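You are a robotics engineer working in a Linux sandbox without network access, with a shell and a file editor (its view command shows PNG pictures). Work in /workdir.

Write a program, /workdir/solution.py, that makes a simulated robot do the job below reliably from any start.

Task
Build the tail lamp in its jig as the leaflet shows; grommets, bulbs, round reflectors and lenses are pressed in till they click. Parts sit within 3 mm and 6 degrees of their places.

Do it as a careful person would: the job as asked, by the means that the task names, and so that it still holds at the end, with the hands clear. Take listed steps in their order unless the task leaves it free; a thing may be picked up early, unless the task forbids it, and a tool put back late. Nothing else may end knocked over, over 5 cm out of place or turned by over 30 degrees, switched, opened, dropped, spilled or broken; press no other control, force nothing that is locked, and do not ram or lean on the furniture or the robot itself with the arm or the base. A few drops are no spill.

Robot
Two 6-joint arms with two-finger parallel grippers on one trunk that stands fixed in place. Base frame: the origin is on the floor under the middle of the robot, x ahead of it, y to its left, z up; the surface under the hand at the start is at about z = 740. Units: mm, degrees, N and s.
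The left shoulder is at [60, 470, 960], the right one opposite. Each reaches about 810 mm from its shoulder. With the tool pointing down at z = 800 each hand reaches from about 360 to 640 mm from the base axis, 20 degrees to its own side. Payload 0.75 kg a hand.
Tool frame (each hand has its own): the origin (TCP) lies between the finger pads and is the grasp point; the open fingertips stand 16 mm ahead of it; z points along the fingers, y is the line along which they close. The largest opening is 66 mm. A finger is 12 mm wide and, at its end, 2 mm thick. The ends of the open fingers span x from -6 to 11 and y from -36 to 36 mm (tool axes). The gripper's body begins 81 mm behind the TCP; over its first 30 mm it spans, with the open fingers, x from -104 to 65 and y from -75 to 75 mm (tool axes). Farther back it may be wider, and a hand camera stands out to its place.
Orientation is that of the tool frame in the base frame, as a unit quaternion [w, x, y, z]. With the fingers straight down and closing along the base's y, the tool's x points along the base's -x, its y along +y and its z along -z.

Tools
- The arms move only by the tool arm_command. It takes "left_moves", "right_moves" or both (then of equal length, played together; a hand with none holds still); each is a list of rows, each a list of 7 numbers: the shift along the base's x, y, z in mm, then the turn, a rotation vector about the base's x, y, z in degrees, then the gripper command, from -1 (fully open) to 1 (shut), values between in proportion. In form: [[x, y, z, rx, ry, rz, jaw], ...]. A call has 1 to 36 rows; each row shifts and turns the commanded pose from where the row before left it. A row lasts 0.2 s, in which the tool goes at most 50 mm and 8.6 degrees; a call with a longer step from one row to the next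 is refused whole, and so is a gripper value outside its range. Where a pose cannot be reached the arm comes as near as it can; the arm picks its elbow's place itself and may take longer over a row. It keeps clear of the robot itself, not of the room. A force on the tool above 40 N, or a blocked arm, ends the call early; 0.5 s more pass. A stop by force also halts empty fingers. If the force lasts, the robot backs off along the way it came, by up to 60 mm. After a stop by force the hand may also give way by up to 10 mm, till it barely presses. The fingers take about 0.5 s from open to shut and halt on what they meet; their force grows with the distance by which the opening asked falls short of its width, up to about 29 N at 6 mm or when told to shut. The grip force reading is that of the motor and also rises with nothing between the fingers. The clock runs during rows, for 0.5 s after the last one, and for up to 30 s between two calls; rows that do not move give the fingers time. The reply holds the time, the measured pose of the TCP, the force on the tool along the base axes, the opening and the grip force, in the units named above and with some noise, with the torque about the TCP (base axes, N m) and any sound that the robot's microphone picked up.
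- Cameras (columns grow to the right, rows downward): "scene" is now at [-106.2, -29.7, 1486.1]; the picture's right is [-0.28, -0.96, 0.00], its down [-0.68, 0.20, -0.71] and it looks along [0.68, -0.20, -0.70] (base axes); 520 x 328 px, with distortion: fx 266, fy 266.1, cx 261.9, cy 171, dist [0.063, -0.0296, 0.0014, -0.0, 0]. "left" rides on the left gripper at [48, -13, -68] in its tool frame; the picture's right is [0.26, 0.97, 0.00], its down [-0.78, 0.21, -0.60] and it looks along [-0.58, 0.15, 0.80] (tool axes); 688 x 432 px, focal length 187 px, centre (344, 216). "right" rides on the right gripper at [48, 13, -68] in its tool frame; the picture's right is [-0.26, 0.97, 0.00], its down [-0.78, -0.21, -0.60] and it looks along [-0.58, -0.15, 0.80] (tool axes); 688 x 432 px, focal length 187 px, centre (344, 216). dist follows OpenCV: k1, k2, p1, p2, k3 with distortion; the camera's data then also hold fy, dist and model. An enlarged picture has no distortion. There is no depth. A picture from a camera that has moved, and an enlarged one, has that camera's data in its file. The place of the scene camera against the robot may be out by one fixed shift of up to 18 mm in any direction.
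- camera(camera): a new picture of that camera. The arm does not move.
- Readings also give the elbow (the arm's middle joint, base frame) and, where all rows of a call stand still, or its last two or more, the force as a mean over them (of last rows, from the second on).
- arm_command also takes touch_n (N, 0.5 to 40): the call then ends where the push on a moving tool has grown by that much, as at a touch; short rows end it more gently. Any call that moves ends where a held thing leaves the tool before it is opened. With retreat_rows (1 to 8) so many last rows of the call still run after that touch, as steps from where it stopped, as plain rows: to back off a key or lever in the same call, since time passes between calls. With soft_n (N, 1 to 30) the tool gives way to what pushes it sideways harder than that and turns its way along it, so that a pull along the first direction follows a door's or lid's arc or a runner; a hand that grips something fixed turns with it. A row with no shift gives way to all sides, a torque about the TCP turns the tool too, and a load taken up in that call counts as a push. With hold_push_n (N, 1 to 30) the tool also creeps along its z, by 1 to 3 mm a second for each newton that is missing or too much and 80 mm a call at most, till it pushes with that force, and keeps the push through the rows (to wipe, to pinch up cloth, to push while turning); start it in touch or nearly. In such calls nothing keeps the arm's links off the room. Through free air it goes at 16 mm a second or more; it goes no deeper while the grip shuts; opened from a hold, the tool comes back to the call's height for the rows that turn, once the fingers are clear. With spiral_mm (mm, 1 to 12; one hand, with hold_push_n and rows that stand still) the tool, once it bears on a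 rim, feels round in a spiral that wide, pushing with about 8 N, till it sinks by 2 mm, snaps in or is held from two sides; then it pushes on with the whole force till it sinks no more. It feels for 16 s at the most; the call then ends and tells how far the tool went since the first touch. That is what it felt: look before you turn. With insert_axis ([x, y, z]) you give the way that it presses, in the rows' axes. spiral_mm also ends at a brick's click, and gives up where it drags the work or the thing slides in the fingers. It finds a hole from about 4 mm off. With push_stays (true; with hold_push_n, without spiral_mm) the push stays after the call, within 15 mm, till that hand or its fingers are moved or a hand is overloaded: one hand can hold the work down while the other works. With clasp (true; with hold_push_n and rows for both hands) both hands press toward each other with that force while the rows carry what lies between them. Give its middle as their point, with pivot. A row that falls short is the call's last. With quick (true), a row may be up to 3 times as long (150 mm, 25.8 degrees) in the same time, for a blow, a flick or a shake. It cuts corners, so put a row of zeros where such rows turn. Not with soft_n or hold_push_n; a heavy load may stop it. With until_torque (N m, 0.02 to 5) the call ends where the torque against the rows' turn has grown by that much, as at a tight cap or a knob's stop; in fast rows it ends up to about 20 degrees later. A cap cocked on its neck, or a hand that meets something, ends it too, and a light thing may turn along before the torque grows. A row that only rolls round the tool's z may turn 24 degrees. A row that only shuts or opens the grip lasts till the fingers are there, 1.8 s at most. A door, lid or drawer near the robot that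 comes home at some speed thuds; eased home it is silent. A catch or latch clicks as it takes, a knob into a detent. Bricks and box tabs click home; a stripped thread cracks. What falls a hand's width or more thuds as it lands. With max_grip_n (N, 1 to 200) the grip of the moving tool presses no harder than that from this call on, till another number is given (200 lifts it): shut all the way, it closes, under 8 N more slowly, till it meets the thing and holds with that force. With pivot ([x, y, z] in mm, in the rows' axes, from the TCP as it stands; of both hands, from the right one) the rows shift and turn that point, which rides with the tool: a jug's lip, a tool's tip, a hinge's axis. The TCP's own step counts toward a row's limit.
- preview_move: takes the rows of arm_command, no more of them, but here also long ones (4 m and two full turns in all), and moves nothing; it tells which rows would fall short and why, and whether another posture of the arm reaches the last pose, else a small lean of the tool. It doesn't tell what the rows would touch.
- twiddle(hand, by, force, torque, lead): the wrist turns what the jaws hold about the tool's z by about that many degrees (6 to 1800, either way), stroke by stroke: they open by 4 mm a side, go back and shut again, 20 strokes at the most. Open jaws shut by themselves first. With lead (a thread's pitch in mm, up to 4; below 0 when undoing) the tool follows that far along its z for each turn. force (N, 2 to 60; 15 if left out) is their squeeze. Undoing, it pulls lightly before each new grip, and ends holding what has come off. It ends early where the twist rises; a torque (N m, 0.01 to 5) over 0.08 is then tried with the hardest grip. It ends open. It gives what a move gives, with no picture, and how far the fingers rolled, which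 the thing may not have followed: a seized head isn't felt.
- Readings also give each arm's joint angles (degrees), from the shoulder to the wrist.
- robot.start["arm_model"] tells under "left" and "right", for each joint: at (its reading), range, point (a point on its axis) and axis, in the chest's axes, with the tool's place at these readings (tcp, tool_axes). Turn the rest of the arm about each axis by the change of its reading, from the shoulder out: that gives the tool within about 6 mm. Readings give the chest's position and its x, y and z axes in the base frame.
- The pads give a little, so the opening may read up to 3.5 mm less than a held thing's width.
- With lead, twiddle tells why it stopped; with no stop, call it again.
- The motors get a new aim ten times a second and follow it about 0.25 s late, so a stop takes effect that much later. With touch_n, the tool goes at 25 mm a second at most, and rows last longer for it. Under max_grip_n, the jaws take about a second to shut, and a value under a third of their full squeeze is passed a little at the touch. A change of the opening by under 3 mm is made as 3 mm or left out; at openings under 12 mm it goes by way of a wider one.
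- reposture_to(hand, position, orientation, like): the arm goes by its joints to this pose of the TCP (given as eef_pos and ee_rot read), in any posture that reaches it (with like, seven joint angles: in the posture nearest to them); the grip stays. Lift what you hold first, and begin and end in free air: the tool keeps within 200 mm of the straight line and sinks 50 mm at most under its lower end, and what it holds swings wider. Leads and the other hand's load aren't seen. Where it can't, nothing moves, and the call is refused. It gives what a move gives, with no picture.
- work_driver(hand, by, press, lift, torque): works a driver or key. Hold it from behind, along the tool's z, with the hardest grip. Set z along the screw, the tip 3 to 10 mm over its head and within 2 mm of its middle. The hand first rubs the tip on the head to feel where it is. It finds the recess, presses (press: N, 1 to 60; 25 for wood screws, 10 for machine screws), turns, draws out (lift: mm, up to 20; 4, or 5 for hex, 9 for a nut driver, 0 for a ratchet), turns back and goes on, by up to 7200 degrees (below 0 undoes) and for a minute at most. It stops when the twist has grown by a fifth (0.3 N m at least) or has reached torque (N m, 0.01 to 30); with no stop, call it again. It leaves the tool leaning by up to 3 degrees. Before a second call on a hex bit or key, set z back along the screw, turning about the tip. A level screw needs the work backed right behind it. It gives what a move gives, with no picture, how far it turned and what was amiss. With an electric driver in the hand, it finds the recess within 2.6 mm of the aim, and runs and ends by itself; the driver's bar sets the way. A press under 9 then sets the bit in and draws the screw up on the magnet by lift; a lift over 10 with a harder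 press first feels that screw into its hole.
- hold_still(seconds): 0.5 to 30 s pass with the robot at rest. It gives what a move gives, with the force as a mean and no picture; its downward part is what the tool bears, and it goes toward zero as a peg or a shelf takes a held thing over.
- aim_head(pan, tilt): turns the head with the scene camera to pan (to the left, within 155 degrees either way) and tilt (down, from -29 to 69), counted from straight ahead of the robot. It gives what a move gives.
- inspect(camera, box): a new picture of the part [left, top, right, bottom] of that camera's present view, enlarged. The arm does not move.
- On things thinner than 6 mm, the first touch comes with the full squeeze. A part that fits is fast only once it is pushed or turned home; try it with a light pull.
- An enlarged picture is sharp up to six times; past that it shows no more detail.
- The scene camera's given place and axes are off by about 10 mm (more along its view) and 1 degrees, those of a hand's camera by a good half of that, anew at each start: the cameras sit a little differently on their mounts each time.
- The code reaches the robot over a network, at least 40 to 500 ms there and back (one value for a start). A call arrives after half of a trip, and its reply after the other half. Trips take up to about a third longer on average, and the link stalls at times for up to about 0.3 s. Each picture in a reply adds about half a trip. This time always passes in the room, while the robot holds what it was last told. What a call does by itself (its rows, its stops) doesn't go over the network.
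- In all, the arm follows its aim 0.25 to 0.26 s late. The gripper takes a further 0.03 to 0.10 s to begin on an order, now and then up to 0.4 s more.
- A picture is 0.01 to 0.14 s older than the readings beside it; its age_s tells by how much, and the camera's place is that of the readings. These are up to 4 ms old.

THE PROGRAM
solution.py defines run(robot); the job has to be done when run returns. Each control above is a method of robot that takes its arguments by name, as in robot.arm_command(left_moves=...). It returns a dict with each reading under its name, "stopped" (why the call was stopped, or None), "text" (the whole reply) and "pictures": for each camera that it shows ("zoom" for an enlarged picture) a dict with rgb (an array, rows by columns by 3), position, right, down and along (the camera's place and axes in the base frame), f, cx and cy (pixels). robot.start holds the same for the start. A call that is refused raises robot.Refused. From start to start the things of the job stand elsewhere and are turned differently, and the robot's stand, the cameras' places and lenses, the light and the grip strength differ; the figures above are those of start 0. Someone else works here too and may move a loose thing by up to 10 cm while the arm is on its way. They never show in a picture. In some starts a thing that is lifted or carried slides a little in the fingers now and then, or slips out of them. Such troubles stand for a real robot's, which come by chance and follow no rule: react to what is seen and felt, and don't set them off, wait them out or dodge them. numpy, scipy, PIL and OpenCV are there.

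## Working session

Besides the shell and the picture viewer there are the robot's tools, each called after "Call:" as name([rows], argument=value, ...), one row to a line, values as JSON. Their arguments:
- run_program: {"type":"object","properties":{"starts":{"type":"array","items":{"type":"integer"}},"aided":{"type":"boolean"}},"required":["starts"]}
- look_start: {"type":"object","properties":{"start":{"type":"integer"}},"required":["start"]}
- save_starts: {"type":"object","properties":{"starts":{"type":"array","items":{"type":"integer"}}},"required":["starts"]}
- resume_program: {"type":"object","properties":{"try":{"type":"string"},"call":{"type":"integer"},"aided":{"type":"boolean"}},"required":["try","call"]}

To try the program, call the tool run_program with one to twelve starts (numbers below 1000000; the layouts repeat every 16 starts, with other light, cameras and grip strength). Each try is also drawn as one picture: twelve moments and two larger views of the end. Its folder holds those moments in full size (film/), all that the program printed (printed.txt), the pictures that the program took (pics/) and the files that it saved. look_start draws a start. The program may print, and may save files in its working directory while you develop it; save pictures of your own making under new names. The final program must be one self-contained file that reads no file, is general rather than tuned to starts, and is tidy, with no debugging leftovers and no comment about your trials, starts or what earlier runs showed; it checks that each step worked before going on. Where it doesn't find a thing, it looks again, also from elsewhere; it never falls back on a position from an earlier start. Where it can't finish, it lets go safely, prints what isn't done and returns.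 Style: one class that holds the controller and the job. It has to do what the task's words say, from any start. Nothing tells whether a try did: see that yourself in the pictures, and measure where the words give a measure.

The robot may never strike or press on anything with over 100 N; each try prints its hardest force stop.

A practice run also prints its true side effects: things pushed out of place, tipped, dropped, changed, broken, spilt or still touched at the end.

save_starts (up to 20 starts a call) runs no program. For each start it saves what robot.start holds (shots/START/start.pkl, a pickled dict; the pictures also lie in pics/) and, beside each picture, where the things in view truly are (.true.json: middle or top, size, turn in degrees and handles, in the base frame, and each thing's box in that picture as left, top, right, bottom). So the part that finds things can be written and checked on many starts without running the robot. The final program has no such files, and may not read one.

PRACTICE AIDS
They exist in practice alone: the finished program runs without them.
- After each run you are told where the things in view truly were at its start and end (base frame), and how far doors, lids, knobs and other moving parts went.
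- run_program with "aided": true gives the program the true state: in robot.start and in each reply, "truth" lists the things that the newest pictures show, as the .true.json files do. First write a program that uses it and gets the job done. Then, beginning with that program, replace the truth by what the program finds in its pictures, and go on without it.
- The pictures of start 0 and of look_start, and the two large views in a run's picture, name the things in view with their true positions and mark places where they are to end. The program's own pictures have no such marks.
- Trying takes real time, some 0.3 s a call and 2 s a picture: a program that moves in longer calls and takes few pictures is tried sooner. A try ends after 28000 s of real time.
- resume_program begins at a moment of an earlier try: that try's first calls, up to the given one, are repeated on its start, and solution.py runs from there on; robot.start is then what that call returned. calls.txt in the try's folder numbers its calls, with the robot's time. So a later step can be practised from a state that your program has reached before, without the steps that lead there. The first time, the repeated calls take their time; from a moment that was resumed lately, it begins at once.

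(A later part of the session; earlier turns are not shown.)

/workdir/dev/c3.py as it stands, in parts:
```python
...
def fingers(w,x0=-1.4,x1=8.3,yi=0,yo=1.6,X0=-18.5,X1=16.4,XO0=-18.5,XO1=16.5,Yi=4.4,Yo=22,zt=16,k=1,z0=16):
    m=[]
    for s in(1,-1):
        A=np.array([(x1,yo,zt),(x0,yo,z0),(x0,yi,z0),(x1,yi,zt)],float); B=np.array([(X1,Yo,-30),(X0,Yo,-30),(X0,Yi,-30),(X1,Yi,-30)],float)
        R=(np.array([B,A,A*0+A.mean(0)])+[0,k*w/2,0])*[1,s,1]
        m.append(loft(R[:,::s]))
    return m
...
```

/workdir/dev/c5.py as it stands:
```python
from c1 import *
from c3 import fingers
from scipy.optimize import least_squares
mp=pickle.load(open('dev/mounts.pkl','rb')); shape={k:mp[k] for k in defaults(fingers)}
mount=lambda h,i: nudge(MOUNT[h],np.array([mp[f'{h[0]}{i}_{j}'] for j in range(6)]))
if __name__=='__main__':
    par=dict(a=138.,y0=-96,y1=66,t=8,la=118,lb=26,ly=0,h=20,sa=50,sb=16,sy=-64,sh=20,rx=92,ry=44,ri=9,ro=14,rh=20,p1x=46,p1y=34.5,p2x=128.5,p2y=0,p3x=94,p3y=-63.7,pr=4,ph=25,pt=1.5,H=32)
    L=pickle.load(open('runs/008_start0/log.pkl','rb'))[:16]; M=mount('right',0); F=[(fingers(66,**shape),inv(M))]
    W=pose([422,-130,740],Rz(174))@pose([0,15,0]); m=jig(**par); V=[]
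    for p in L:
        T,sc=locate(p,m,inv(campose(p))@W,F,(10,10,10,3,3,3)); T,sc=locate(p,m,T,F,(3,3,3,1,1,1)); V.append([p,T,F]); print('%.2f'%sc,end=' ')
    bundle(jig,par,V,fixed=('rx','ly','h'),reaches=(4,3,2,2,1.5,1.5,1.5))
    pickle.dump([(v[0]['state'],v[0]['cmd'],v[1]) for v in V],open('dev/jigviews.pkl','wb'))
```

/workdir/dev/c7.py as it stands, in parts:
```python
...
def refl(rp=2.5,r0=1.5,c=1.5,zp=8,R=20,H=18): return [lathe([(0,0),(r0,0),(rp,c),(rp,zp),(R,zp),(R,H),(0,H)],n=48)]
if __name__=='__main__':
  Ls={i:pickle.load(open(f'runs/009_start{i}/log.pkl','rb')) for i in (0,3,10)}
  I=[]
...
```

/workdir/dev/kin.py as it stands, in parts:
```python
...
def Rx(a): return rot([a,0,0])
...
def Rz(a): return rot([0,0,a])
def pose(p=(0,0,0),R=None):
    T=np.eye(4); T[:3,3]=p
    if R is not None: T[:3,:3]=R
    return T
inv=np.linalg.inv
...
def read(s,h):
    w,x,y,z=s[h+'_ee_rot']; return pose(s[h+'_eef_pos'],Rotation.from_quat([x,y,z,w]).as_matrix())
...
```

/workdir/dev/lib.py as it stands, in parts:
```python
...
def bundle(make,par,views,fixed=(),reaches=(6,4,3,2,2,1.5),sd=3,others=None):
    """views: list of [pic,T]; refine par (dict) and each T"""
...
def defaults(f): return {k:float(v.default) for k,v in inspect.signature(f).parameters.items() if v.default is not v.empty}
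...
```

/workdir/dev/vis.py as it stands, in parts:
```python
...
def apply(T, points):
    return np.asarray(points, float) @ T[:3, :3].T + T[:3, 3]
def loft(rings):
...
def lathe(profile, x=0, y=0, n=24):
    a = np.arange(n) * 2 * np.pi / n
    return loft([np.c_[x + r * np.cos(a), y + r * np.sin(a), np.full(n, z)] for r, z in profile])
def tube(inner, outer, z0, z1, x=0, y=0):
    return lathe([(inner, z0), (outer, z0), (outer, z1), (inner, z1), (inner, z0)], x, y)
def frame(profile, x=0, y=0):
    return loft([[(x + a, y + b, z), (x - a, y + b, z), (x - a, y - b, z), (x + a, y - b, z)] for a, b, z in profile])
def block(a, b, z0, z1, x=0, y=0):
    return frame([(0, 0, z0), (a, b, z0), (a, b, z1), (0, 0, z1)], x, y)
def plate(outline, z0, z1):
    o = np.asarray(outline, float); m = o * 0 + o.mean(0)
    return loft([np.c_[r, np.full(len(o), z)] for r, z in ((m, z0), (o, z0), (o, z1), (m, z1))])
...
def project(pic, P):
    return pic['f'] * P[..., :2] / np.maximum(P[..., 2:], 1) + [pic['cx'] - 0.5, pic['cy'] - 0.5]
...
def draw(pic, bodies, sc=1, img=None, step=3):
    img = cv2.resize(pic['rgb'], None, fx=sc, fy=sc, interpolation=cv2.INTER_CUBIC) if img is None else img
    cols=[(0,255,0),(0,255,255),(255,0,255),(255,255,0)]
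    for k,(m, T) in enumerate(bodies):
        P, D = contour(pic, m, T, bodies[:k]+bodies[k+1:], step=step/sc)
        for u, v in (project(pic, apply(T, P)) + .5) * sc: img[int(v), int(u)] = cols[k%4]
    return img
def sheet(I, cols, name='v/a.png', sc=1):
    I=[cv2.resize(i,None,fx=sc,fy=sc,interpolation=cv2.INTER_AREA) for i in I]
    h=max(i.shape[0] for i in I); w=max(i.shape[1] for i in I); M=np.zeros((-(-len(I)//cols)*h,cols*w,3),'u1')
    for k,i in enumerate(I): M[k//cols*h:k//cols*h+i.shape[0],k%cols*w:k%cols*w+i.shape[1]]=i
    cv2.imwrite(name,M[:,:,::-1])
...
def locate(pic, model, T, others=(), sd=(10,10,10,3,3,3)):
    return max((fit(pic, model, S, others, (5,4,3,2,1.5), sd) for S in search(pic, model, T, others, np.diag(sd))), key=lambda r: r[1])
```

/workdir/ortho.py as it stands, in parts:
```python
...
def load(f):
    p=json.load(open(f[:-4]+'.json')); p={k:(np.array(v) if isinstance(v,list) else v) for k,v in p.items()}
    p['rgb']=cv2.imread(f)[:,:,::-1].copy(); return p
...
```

View /workdir/v/a.png

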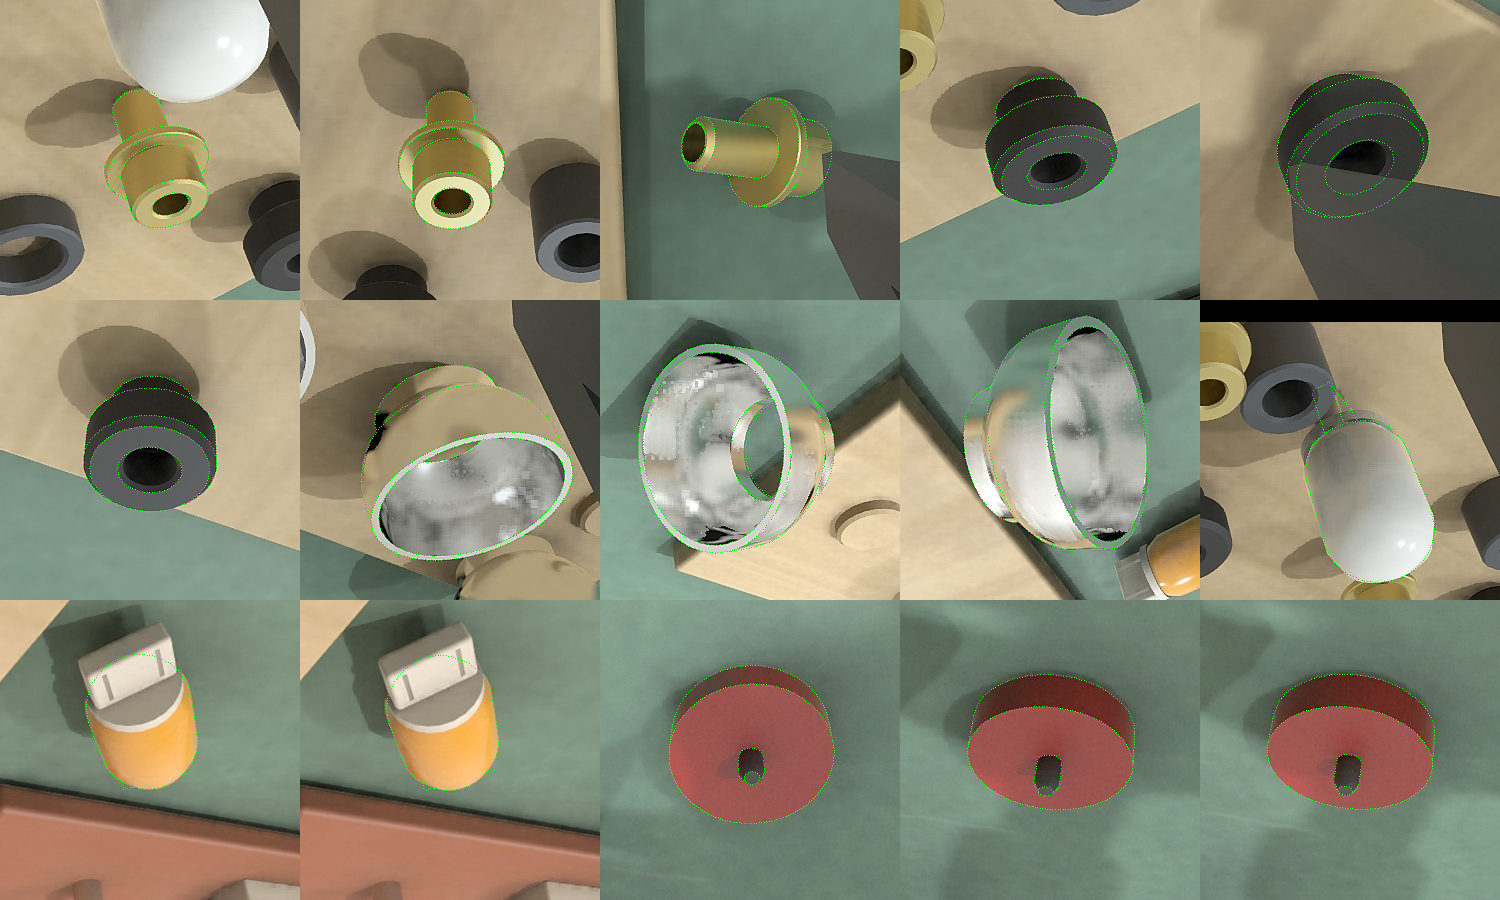

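```bash
cd /workdir
cat > dev/c8.py <<'EOF'
from c7 import *
def rounded(profile,x=0,y=0,n=4):
    t=np.concatenate([np.linspace(0,np.pi/2,n)+k*np.pi/2 for k in range(4)]); sx=np.repeat([1,-1,-1,1],n); sy=np.repeat([1,1,-1,-1],n)
    return loft([np.c_[x+sx*(a-r)+r*np.cos(t),y+sy*(b-r)+r*np.sin(t),np.full(4*n,z)] for a,b,r,z in profile])
def housing(A=124,yb=30,ym=-30,xf=70,yf=-86,t=4,ex=92,ey=44,ei=8,eo=14,et=4,bx=30,by=-57,br=11,bi=3.2,bh=10,sx=27,sx2=92,sr=11,sh=18,pr=14,ph=10,sa=8.3,sb=2.8,a1=58,a2=29,b=28,zs=22,d=2.5,zl=27,d2=3.5,d3=5,H=30):
    m=[plate([(A,yb),(-A,yb),(-A,ym),(-xf,yf),(xf,yf),(A,ym)],0,t)]+[tube(ei,eo,0,et,x,ey) for x in(-ex,0,ex)]+[tube(bi,br,t,bh,x,by) for x in(-bx,bx)]
    for x in(-sx2,-sx,sx,sx2): m+=[lathe([(0,t),(pr,t),(pr,ph),(sr,ph),(sr,sh),(0,sh)],x),block(sa,sb,sh,sh+.01,x)]
    for x,a in((-sx2,a2),(0,a1),(sx2,a2)): m.append(frame([(a-i,b-i,z) for i,z in((d3,t),(0,t),(0,zs),(d,zs),(d,zl),(d2,H),(d3,H),(d3,t))],x))
    return m
def lens(a=29,b=28,H=36,r=4,d=0,c=1,c2=1):
    return [rounded([(0,0,0,0),(a,b,c,0)]+[(a-d-r+r*np.cos(t),b-d-r+r*np.cos(t),c2,H-r+r*np.sin(t)) for t in np.linspace(0,np.pi/2,5)]+[(0,0,0,H)])]
def bulb2(a=8,b=2.5,zw=13,rb=9.5,zb=15,R=10,zd=32,H=42,ca=.6,cb=.6,c=1.5): return [frame([(0,0,0),(a-ca,b-cb,0),(a,b,c),(a,b,zw)]),lathe([(0,zw),(rb,zw),(rb,zb),(R,zb+.01)]+[(R*np.cos(t),zd+(H-zd)*np.sin(t)) for t in np.linspace(0,np.pi/2,7)],n=32)]
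if __name__=='__main__':
  Ls={i:pickle.load(open(f'runs/009_start{i}/log.pkl','rb')) for i in (0,3)}; I=[]
  for make,fixed,st,tag,W in ((housing,['ex','H'],0,'housing',pose([520,169,749],Rz(-89))@pose([0,14,0])),(lens,['a'],0,'amber',pose([412,87,749],Rz(-89))),(bulb2,['H'],3,'bulbL',pose([354,-151,756],Rz(135)@Rx(90))@pose([0,0,-21]))):
    par=defaults(make); m=make(); V=[]
    for p in Ls[st]:
        if p['tag']!=tag: continue
        h=p['cam']; M=mount(h,st); F=[(fingers(66,**shape),inv(M))]; C=read(p['state'],h)@M
        T,sc=locate(p,m,inv(C)@W,F,(8,8,8,3,3,3)); T,sc=locate(p,m,T,F,(3,3,3,2,2,2)); print('%.2f'%sc,end=' ')
        if sc>.15: V.append([p,T,F])
    bundle(make,par,V,fixed=fixed,sd=2); m=make(**par)
    for v in V: v[1],sc=locate(v[0],m,v[1],v[2],(2,2,2,1,1,1))
    bundle(make,par,V,fixed=fixed,sd=1,reaches=(4,3,2,1.5)); m=make(**par)
    for v in ([V[0],V[3]] if tag=='housing' else V[3:4]):
        im=draw(dict(v[0],rgb=(255*(v[0]['rgb']/255)**.6).astype('u1')),[(m,v[1])],step=4,sc=1 if tag!='bulbL' else 2)
        if tag=='bulbL': u=(2*project(v[0],apply(v[1],[0,0,21]))).astype(int); im=im[max(u[1]-216,0):u[1]+216,u[0]-300:u[0]+300]
        I.append(im)
  sheet(I,2)
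EOF
time python3 dev/c8.py
```

```text
0.35 0.35 0.39 0.37 0.37 A=123.33(0.37) yb=28.10(0.06) ym=-29.44(0.42) xf=70.42(0.52) yf=-86.62(0.16) t=2.86(0.07) ey=42.79(0.10) ei=9.22(0.08) eo=14.53(0.10) et=4.72(0.17) bx=30.06(0.06) by=-58.22(0.10) br=12.06(0.03) bi=2.96(0.06) bh=10.60(0.09) sx=26.99(0.05) sx2=91.94(0.14) sr=11.12(0.03) sh=20.53(0.06) pr=14.15(0.04) ph=12.66(0.09) sa=7.96(0.06) sb=2.46(0.03) a1=57.85(0.09) a2=29.02(0.06) b=28.05(0.05) zs=21.52(0.06) d=3.35(0.03) zl=28.79(0.40) d2=3.89(0.03) d3=5.73(0.03) | inl 0.54 med 0.44
A=123.22(0.64) yb=28.11(0.06) ym=-29.20(0.68) xf=70.05(0.45) yf=-86.14(0.15) t=3.48(0.07) ey=42.75(0.10) ei=9.26(0.09) eo=14.41(0.09) et=5.43(0.17) bx=30.10(0.06) by=-58.11(0.10) br=12.01(0.03) bi=2.98(0.06) bh=11.33(0.09) sx=27.06(0.05) sx2=92.09(0.14) sr=11.06(0.03) sh=21.61(0.05) pr=14.11(0.04) ph=13.48(0.09) sa=8.02(0.05) sb=2.48(0.03) a1=58.19(0.09) a2=29.08(0.06) b=27.98(0.05) zs=22.07(0.06) d=3.55(0.03) zl=29.52(0.07) d2=4.37(0.03) d3=6.05(0.03) | inl 0.56 med 0.42
0.83 0.85 0.81 0.80 0.81 0.97 b=28.18(0.09) H=35.98(0.45) r=4.78(0.73) d=0.07(0.18) c=2.92(0.23) c2=1.74(0.55) | inl 0.90 med 0.11
b=28.17(0.09) H=36.02(0.37) r=4.98(0.58) d=0.05(0.17) c=2.97(0.21) c2=1.90(0.50) | inl 0.90 med 0.11
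0.50 0.45 0.44 0.39 0.47 0.44 a=8.23(0.07) b=1.34(0.24) zw=11.95(0.12) rb=9.73(0.07) zb=14.04(0.11) R=9.95(0.07) zd=32.90(0.33) ca=0.61(0.07) cb=0.96(0.26) c=2.43(0.32) | inl 0.60 med 0.37
a=8.17(0.06) b=1.16(0.19) zw=11.46(0.15) rb=9.71(0.07) zb=13.60(0.15) R=9.87(0.06) zd=32.57(0.31) ca=0.48(0.22) cb=1.55(0.27) c=2.65(0.48) | inl 0.66 med 0.39
real	0m15.159s
user	0m21.301s
sys	0m0.642s
```

View /workdir/v/a.png

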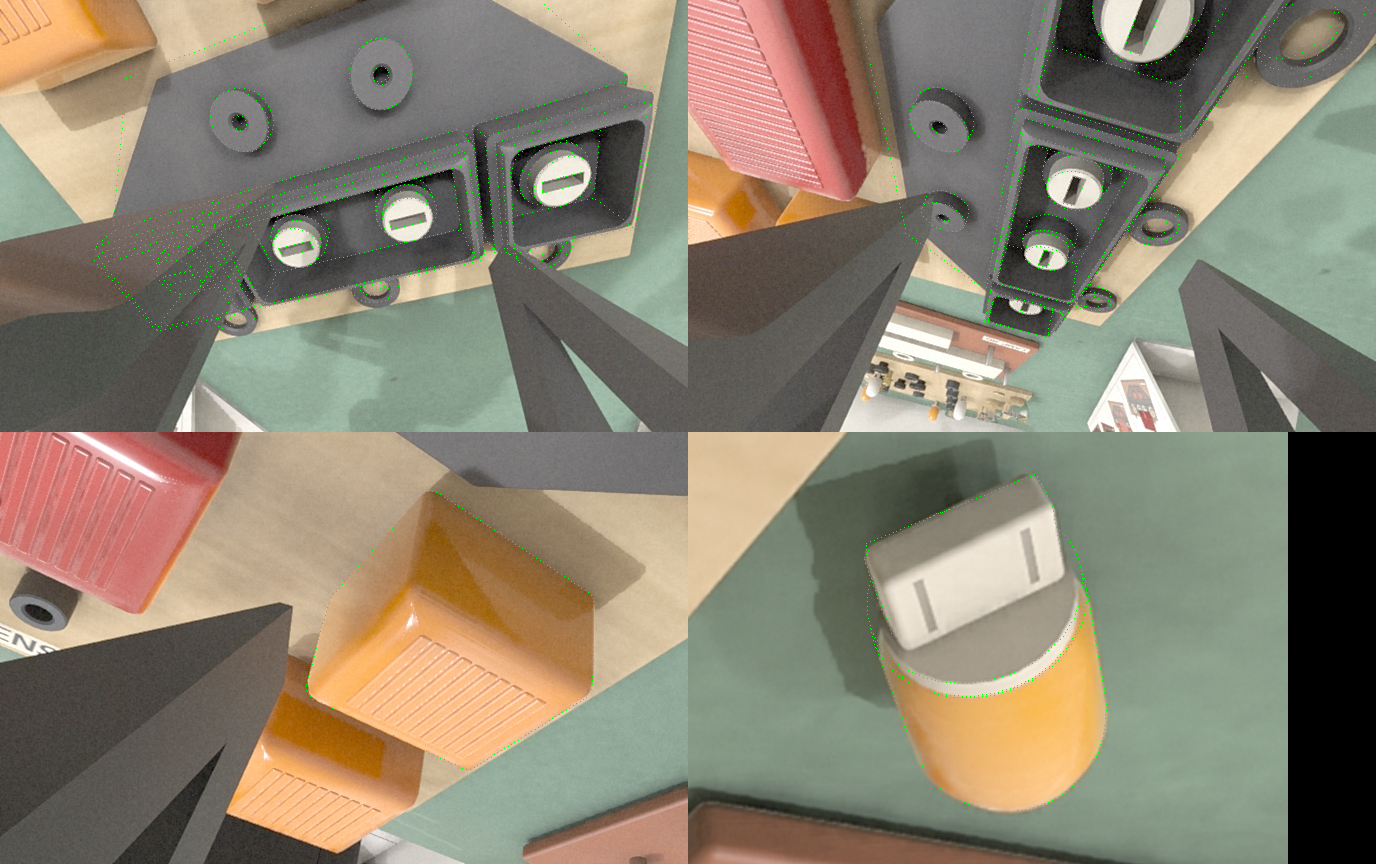

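```bash
cd /workdir && ls -la . dev runs | head -100
```

```text
.:
total 56
drwxr-xr-x  8 agent agent 4096 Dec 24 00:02 .
drwxr-xr-x 22 root  root  4096 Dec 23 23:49 ..
drwxr-xr-x  2 agent agent 4096 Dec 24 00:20 dev
-rwxr-xr-x  1 agent agent  634 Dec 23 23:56 mont.py
-rw-r--r--  1 agent agent 1044 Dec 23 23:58 ortho.py
drwxr-xr-x  2 agent agent 4096 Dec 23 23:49 pics
drwxr-xr-x 27 agent agent 4096 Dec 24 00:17 runs
drwxr-xr-x 18 agent agent 4096 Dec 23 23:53 shots
-rw-r--r--  1 agent agent 5226 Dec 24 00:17 solution.py
drwxr-xr-x  3 agent agent 4096 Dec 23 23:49 start0
drwxr-xr-x  2 agent agent 4096 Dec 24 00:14 v

dev:
total 116
drwxr-xr-x 2 agent agent  4096 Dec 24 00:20 .
drwxr-xr-x 8 agent agent  4096 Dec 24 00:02 ..
-rw-r--r-- 1 agent agent   845 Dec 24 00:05 c1.py
-rw-r--r-- 1 agent agent  1022 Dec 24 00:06 c2.py
-rw-r--r-- 1 agent agent   904 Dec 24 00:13 c3.py
-rw-r--r-- 1 agent agent  1417 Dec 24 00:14 c4.py
-rw-r--r-- 1 agent agent   977 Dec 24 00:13 c5.py
-rw-r--r-- 1 agent agent  1042 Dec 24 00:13 c6.py
-rw-r--r-- 1 agent agent  2621 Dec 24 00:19 c7.py
-rw-r--r-- 1 agent agent  2586 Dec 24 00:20 c8.py
-rw-r--r-- 1 agent agent   804 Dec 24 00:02 e1.py
-rw-r--r-- 1 agent agent  1455 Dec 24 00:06 e2.py
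-rw-r--r-- 1 agent agent   882 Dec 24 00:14 e3.py
-rw-r--r-- 1 agent agent  1460 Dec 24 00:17 e4.py
-rw-r--r-- 1 agent agent 26599 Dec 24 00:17 jigviews.pkl
-rw-r--r-- 1 agent agent  3766 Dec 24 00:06 kin.py
-rw-r--r-- 1 agent agent  4703 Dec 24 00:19 lib.py
-rw-r--r-- 1 agent agent  5439 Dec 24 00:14 mounts.pkl
-rw-r--r-- 1 agent agent 10588 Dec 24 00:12 vis.py

runs:
total 108
drwxr-xr-x 27 agent agent 4096 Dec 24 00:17 .
drwxr-xr-x  8 agent agent 4096 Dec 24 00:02 ..
drwxr-xr-x  3 agent agent 4096 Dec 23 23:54 002_start1
drwxr-xr-x  4 agent agent 4096 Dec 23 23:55 003_start0
drwxr-xr-x  4 agent agent 4096 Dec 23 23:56 004_start0
drwxr-xr-x  4 agent agent 4096 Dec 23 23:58 005_start0
drwxr-xr-x  4 agent agent 4096 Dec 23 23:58 005_start3
drwxr-xr-x  4 agent agent 4096 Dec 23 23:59 006_start1
drwxr-xr-x  4 agent agent 4096 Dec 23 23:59 006_start2
drwxr-xr-x  4 agent agent 4096 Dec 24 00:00 006_start4
drwxr-xr-x  4 agent agent 4096 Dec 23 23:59 006_start5
drwxr-xr-x  4 agent agent 4096 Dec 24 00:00 006_start6
drwxr-xr-x  4 agent agent 4096 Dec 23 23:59 006_start7
drwxr-xr-x  4 agent agent 4096 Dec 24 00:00 006_start8
drwxr-xr-x  4 agent agent 4096 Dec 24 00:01 007_start10
drwxr-xr-x  4 agent agent 4096 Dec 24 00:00 007_start11
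drwxr-xr-x  4 agent agent 4096 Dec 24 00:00 007_start12
drwxr-xr-x  4 agent agent 4096 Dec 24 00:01 007_start13
drwxr-xr-x  4 agent agent 4096 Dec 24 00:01 007_start14
drwxr-xr-x  4 agent agent 4096 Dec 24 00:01 007_start15
drwxr-xr-x  4 agent agent 4096 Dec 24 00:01 007_start9
drwxr-xr-x  4 agent agent 4096 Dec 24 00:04 008_start0
drwxr-xr-x  4 agent agent 4096 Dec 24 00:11 009_start0
drwxr-xr-x  4 agent agent 4096 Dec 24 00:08 009_start10
drwxr-xr-x  4 agent agent 4096 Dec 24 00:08 009_start3
drwxr-xr-x  4 agent agent 4096 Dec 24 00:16 010_start0
drwxr-xr-x  4 agent agent 4096 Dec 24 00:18 011_start0
```

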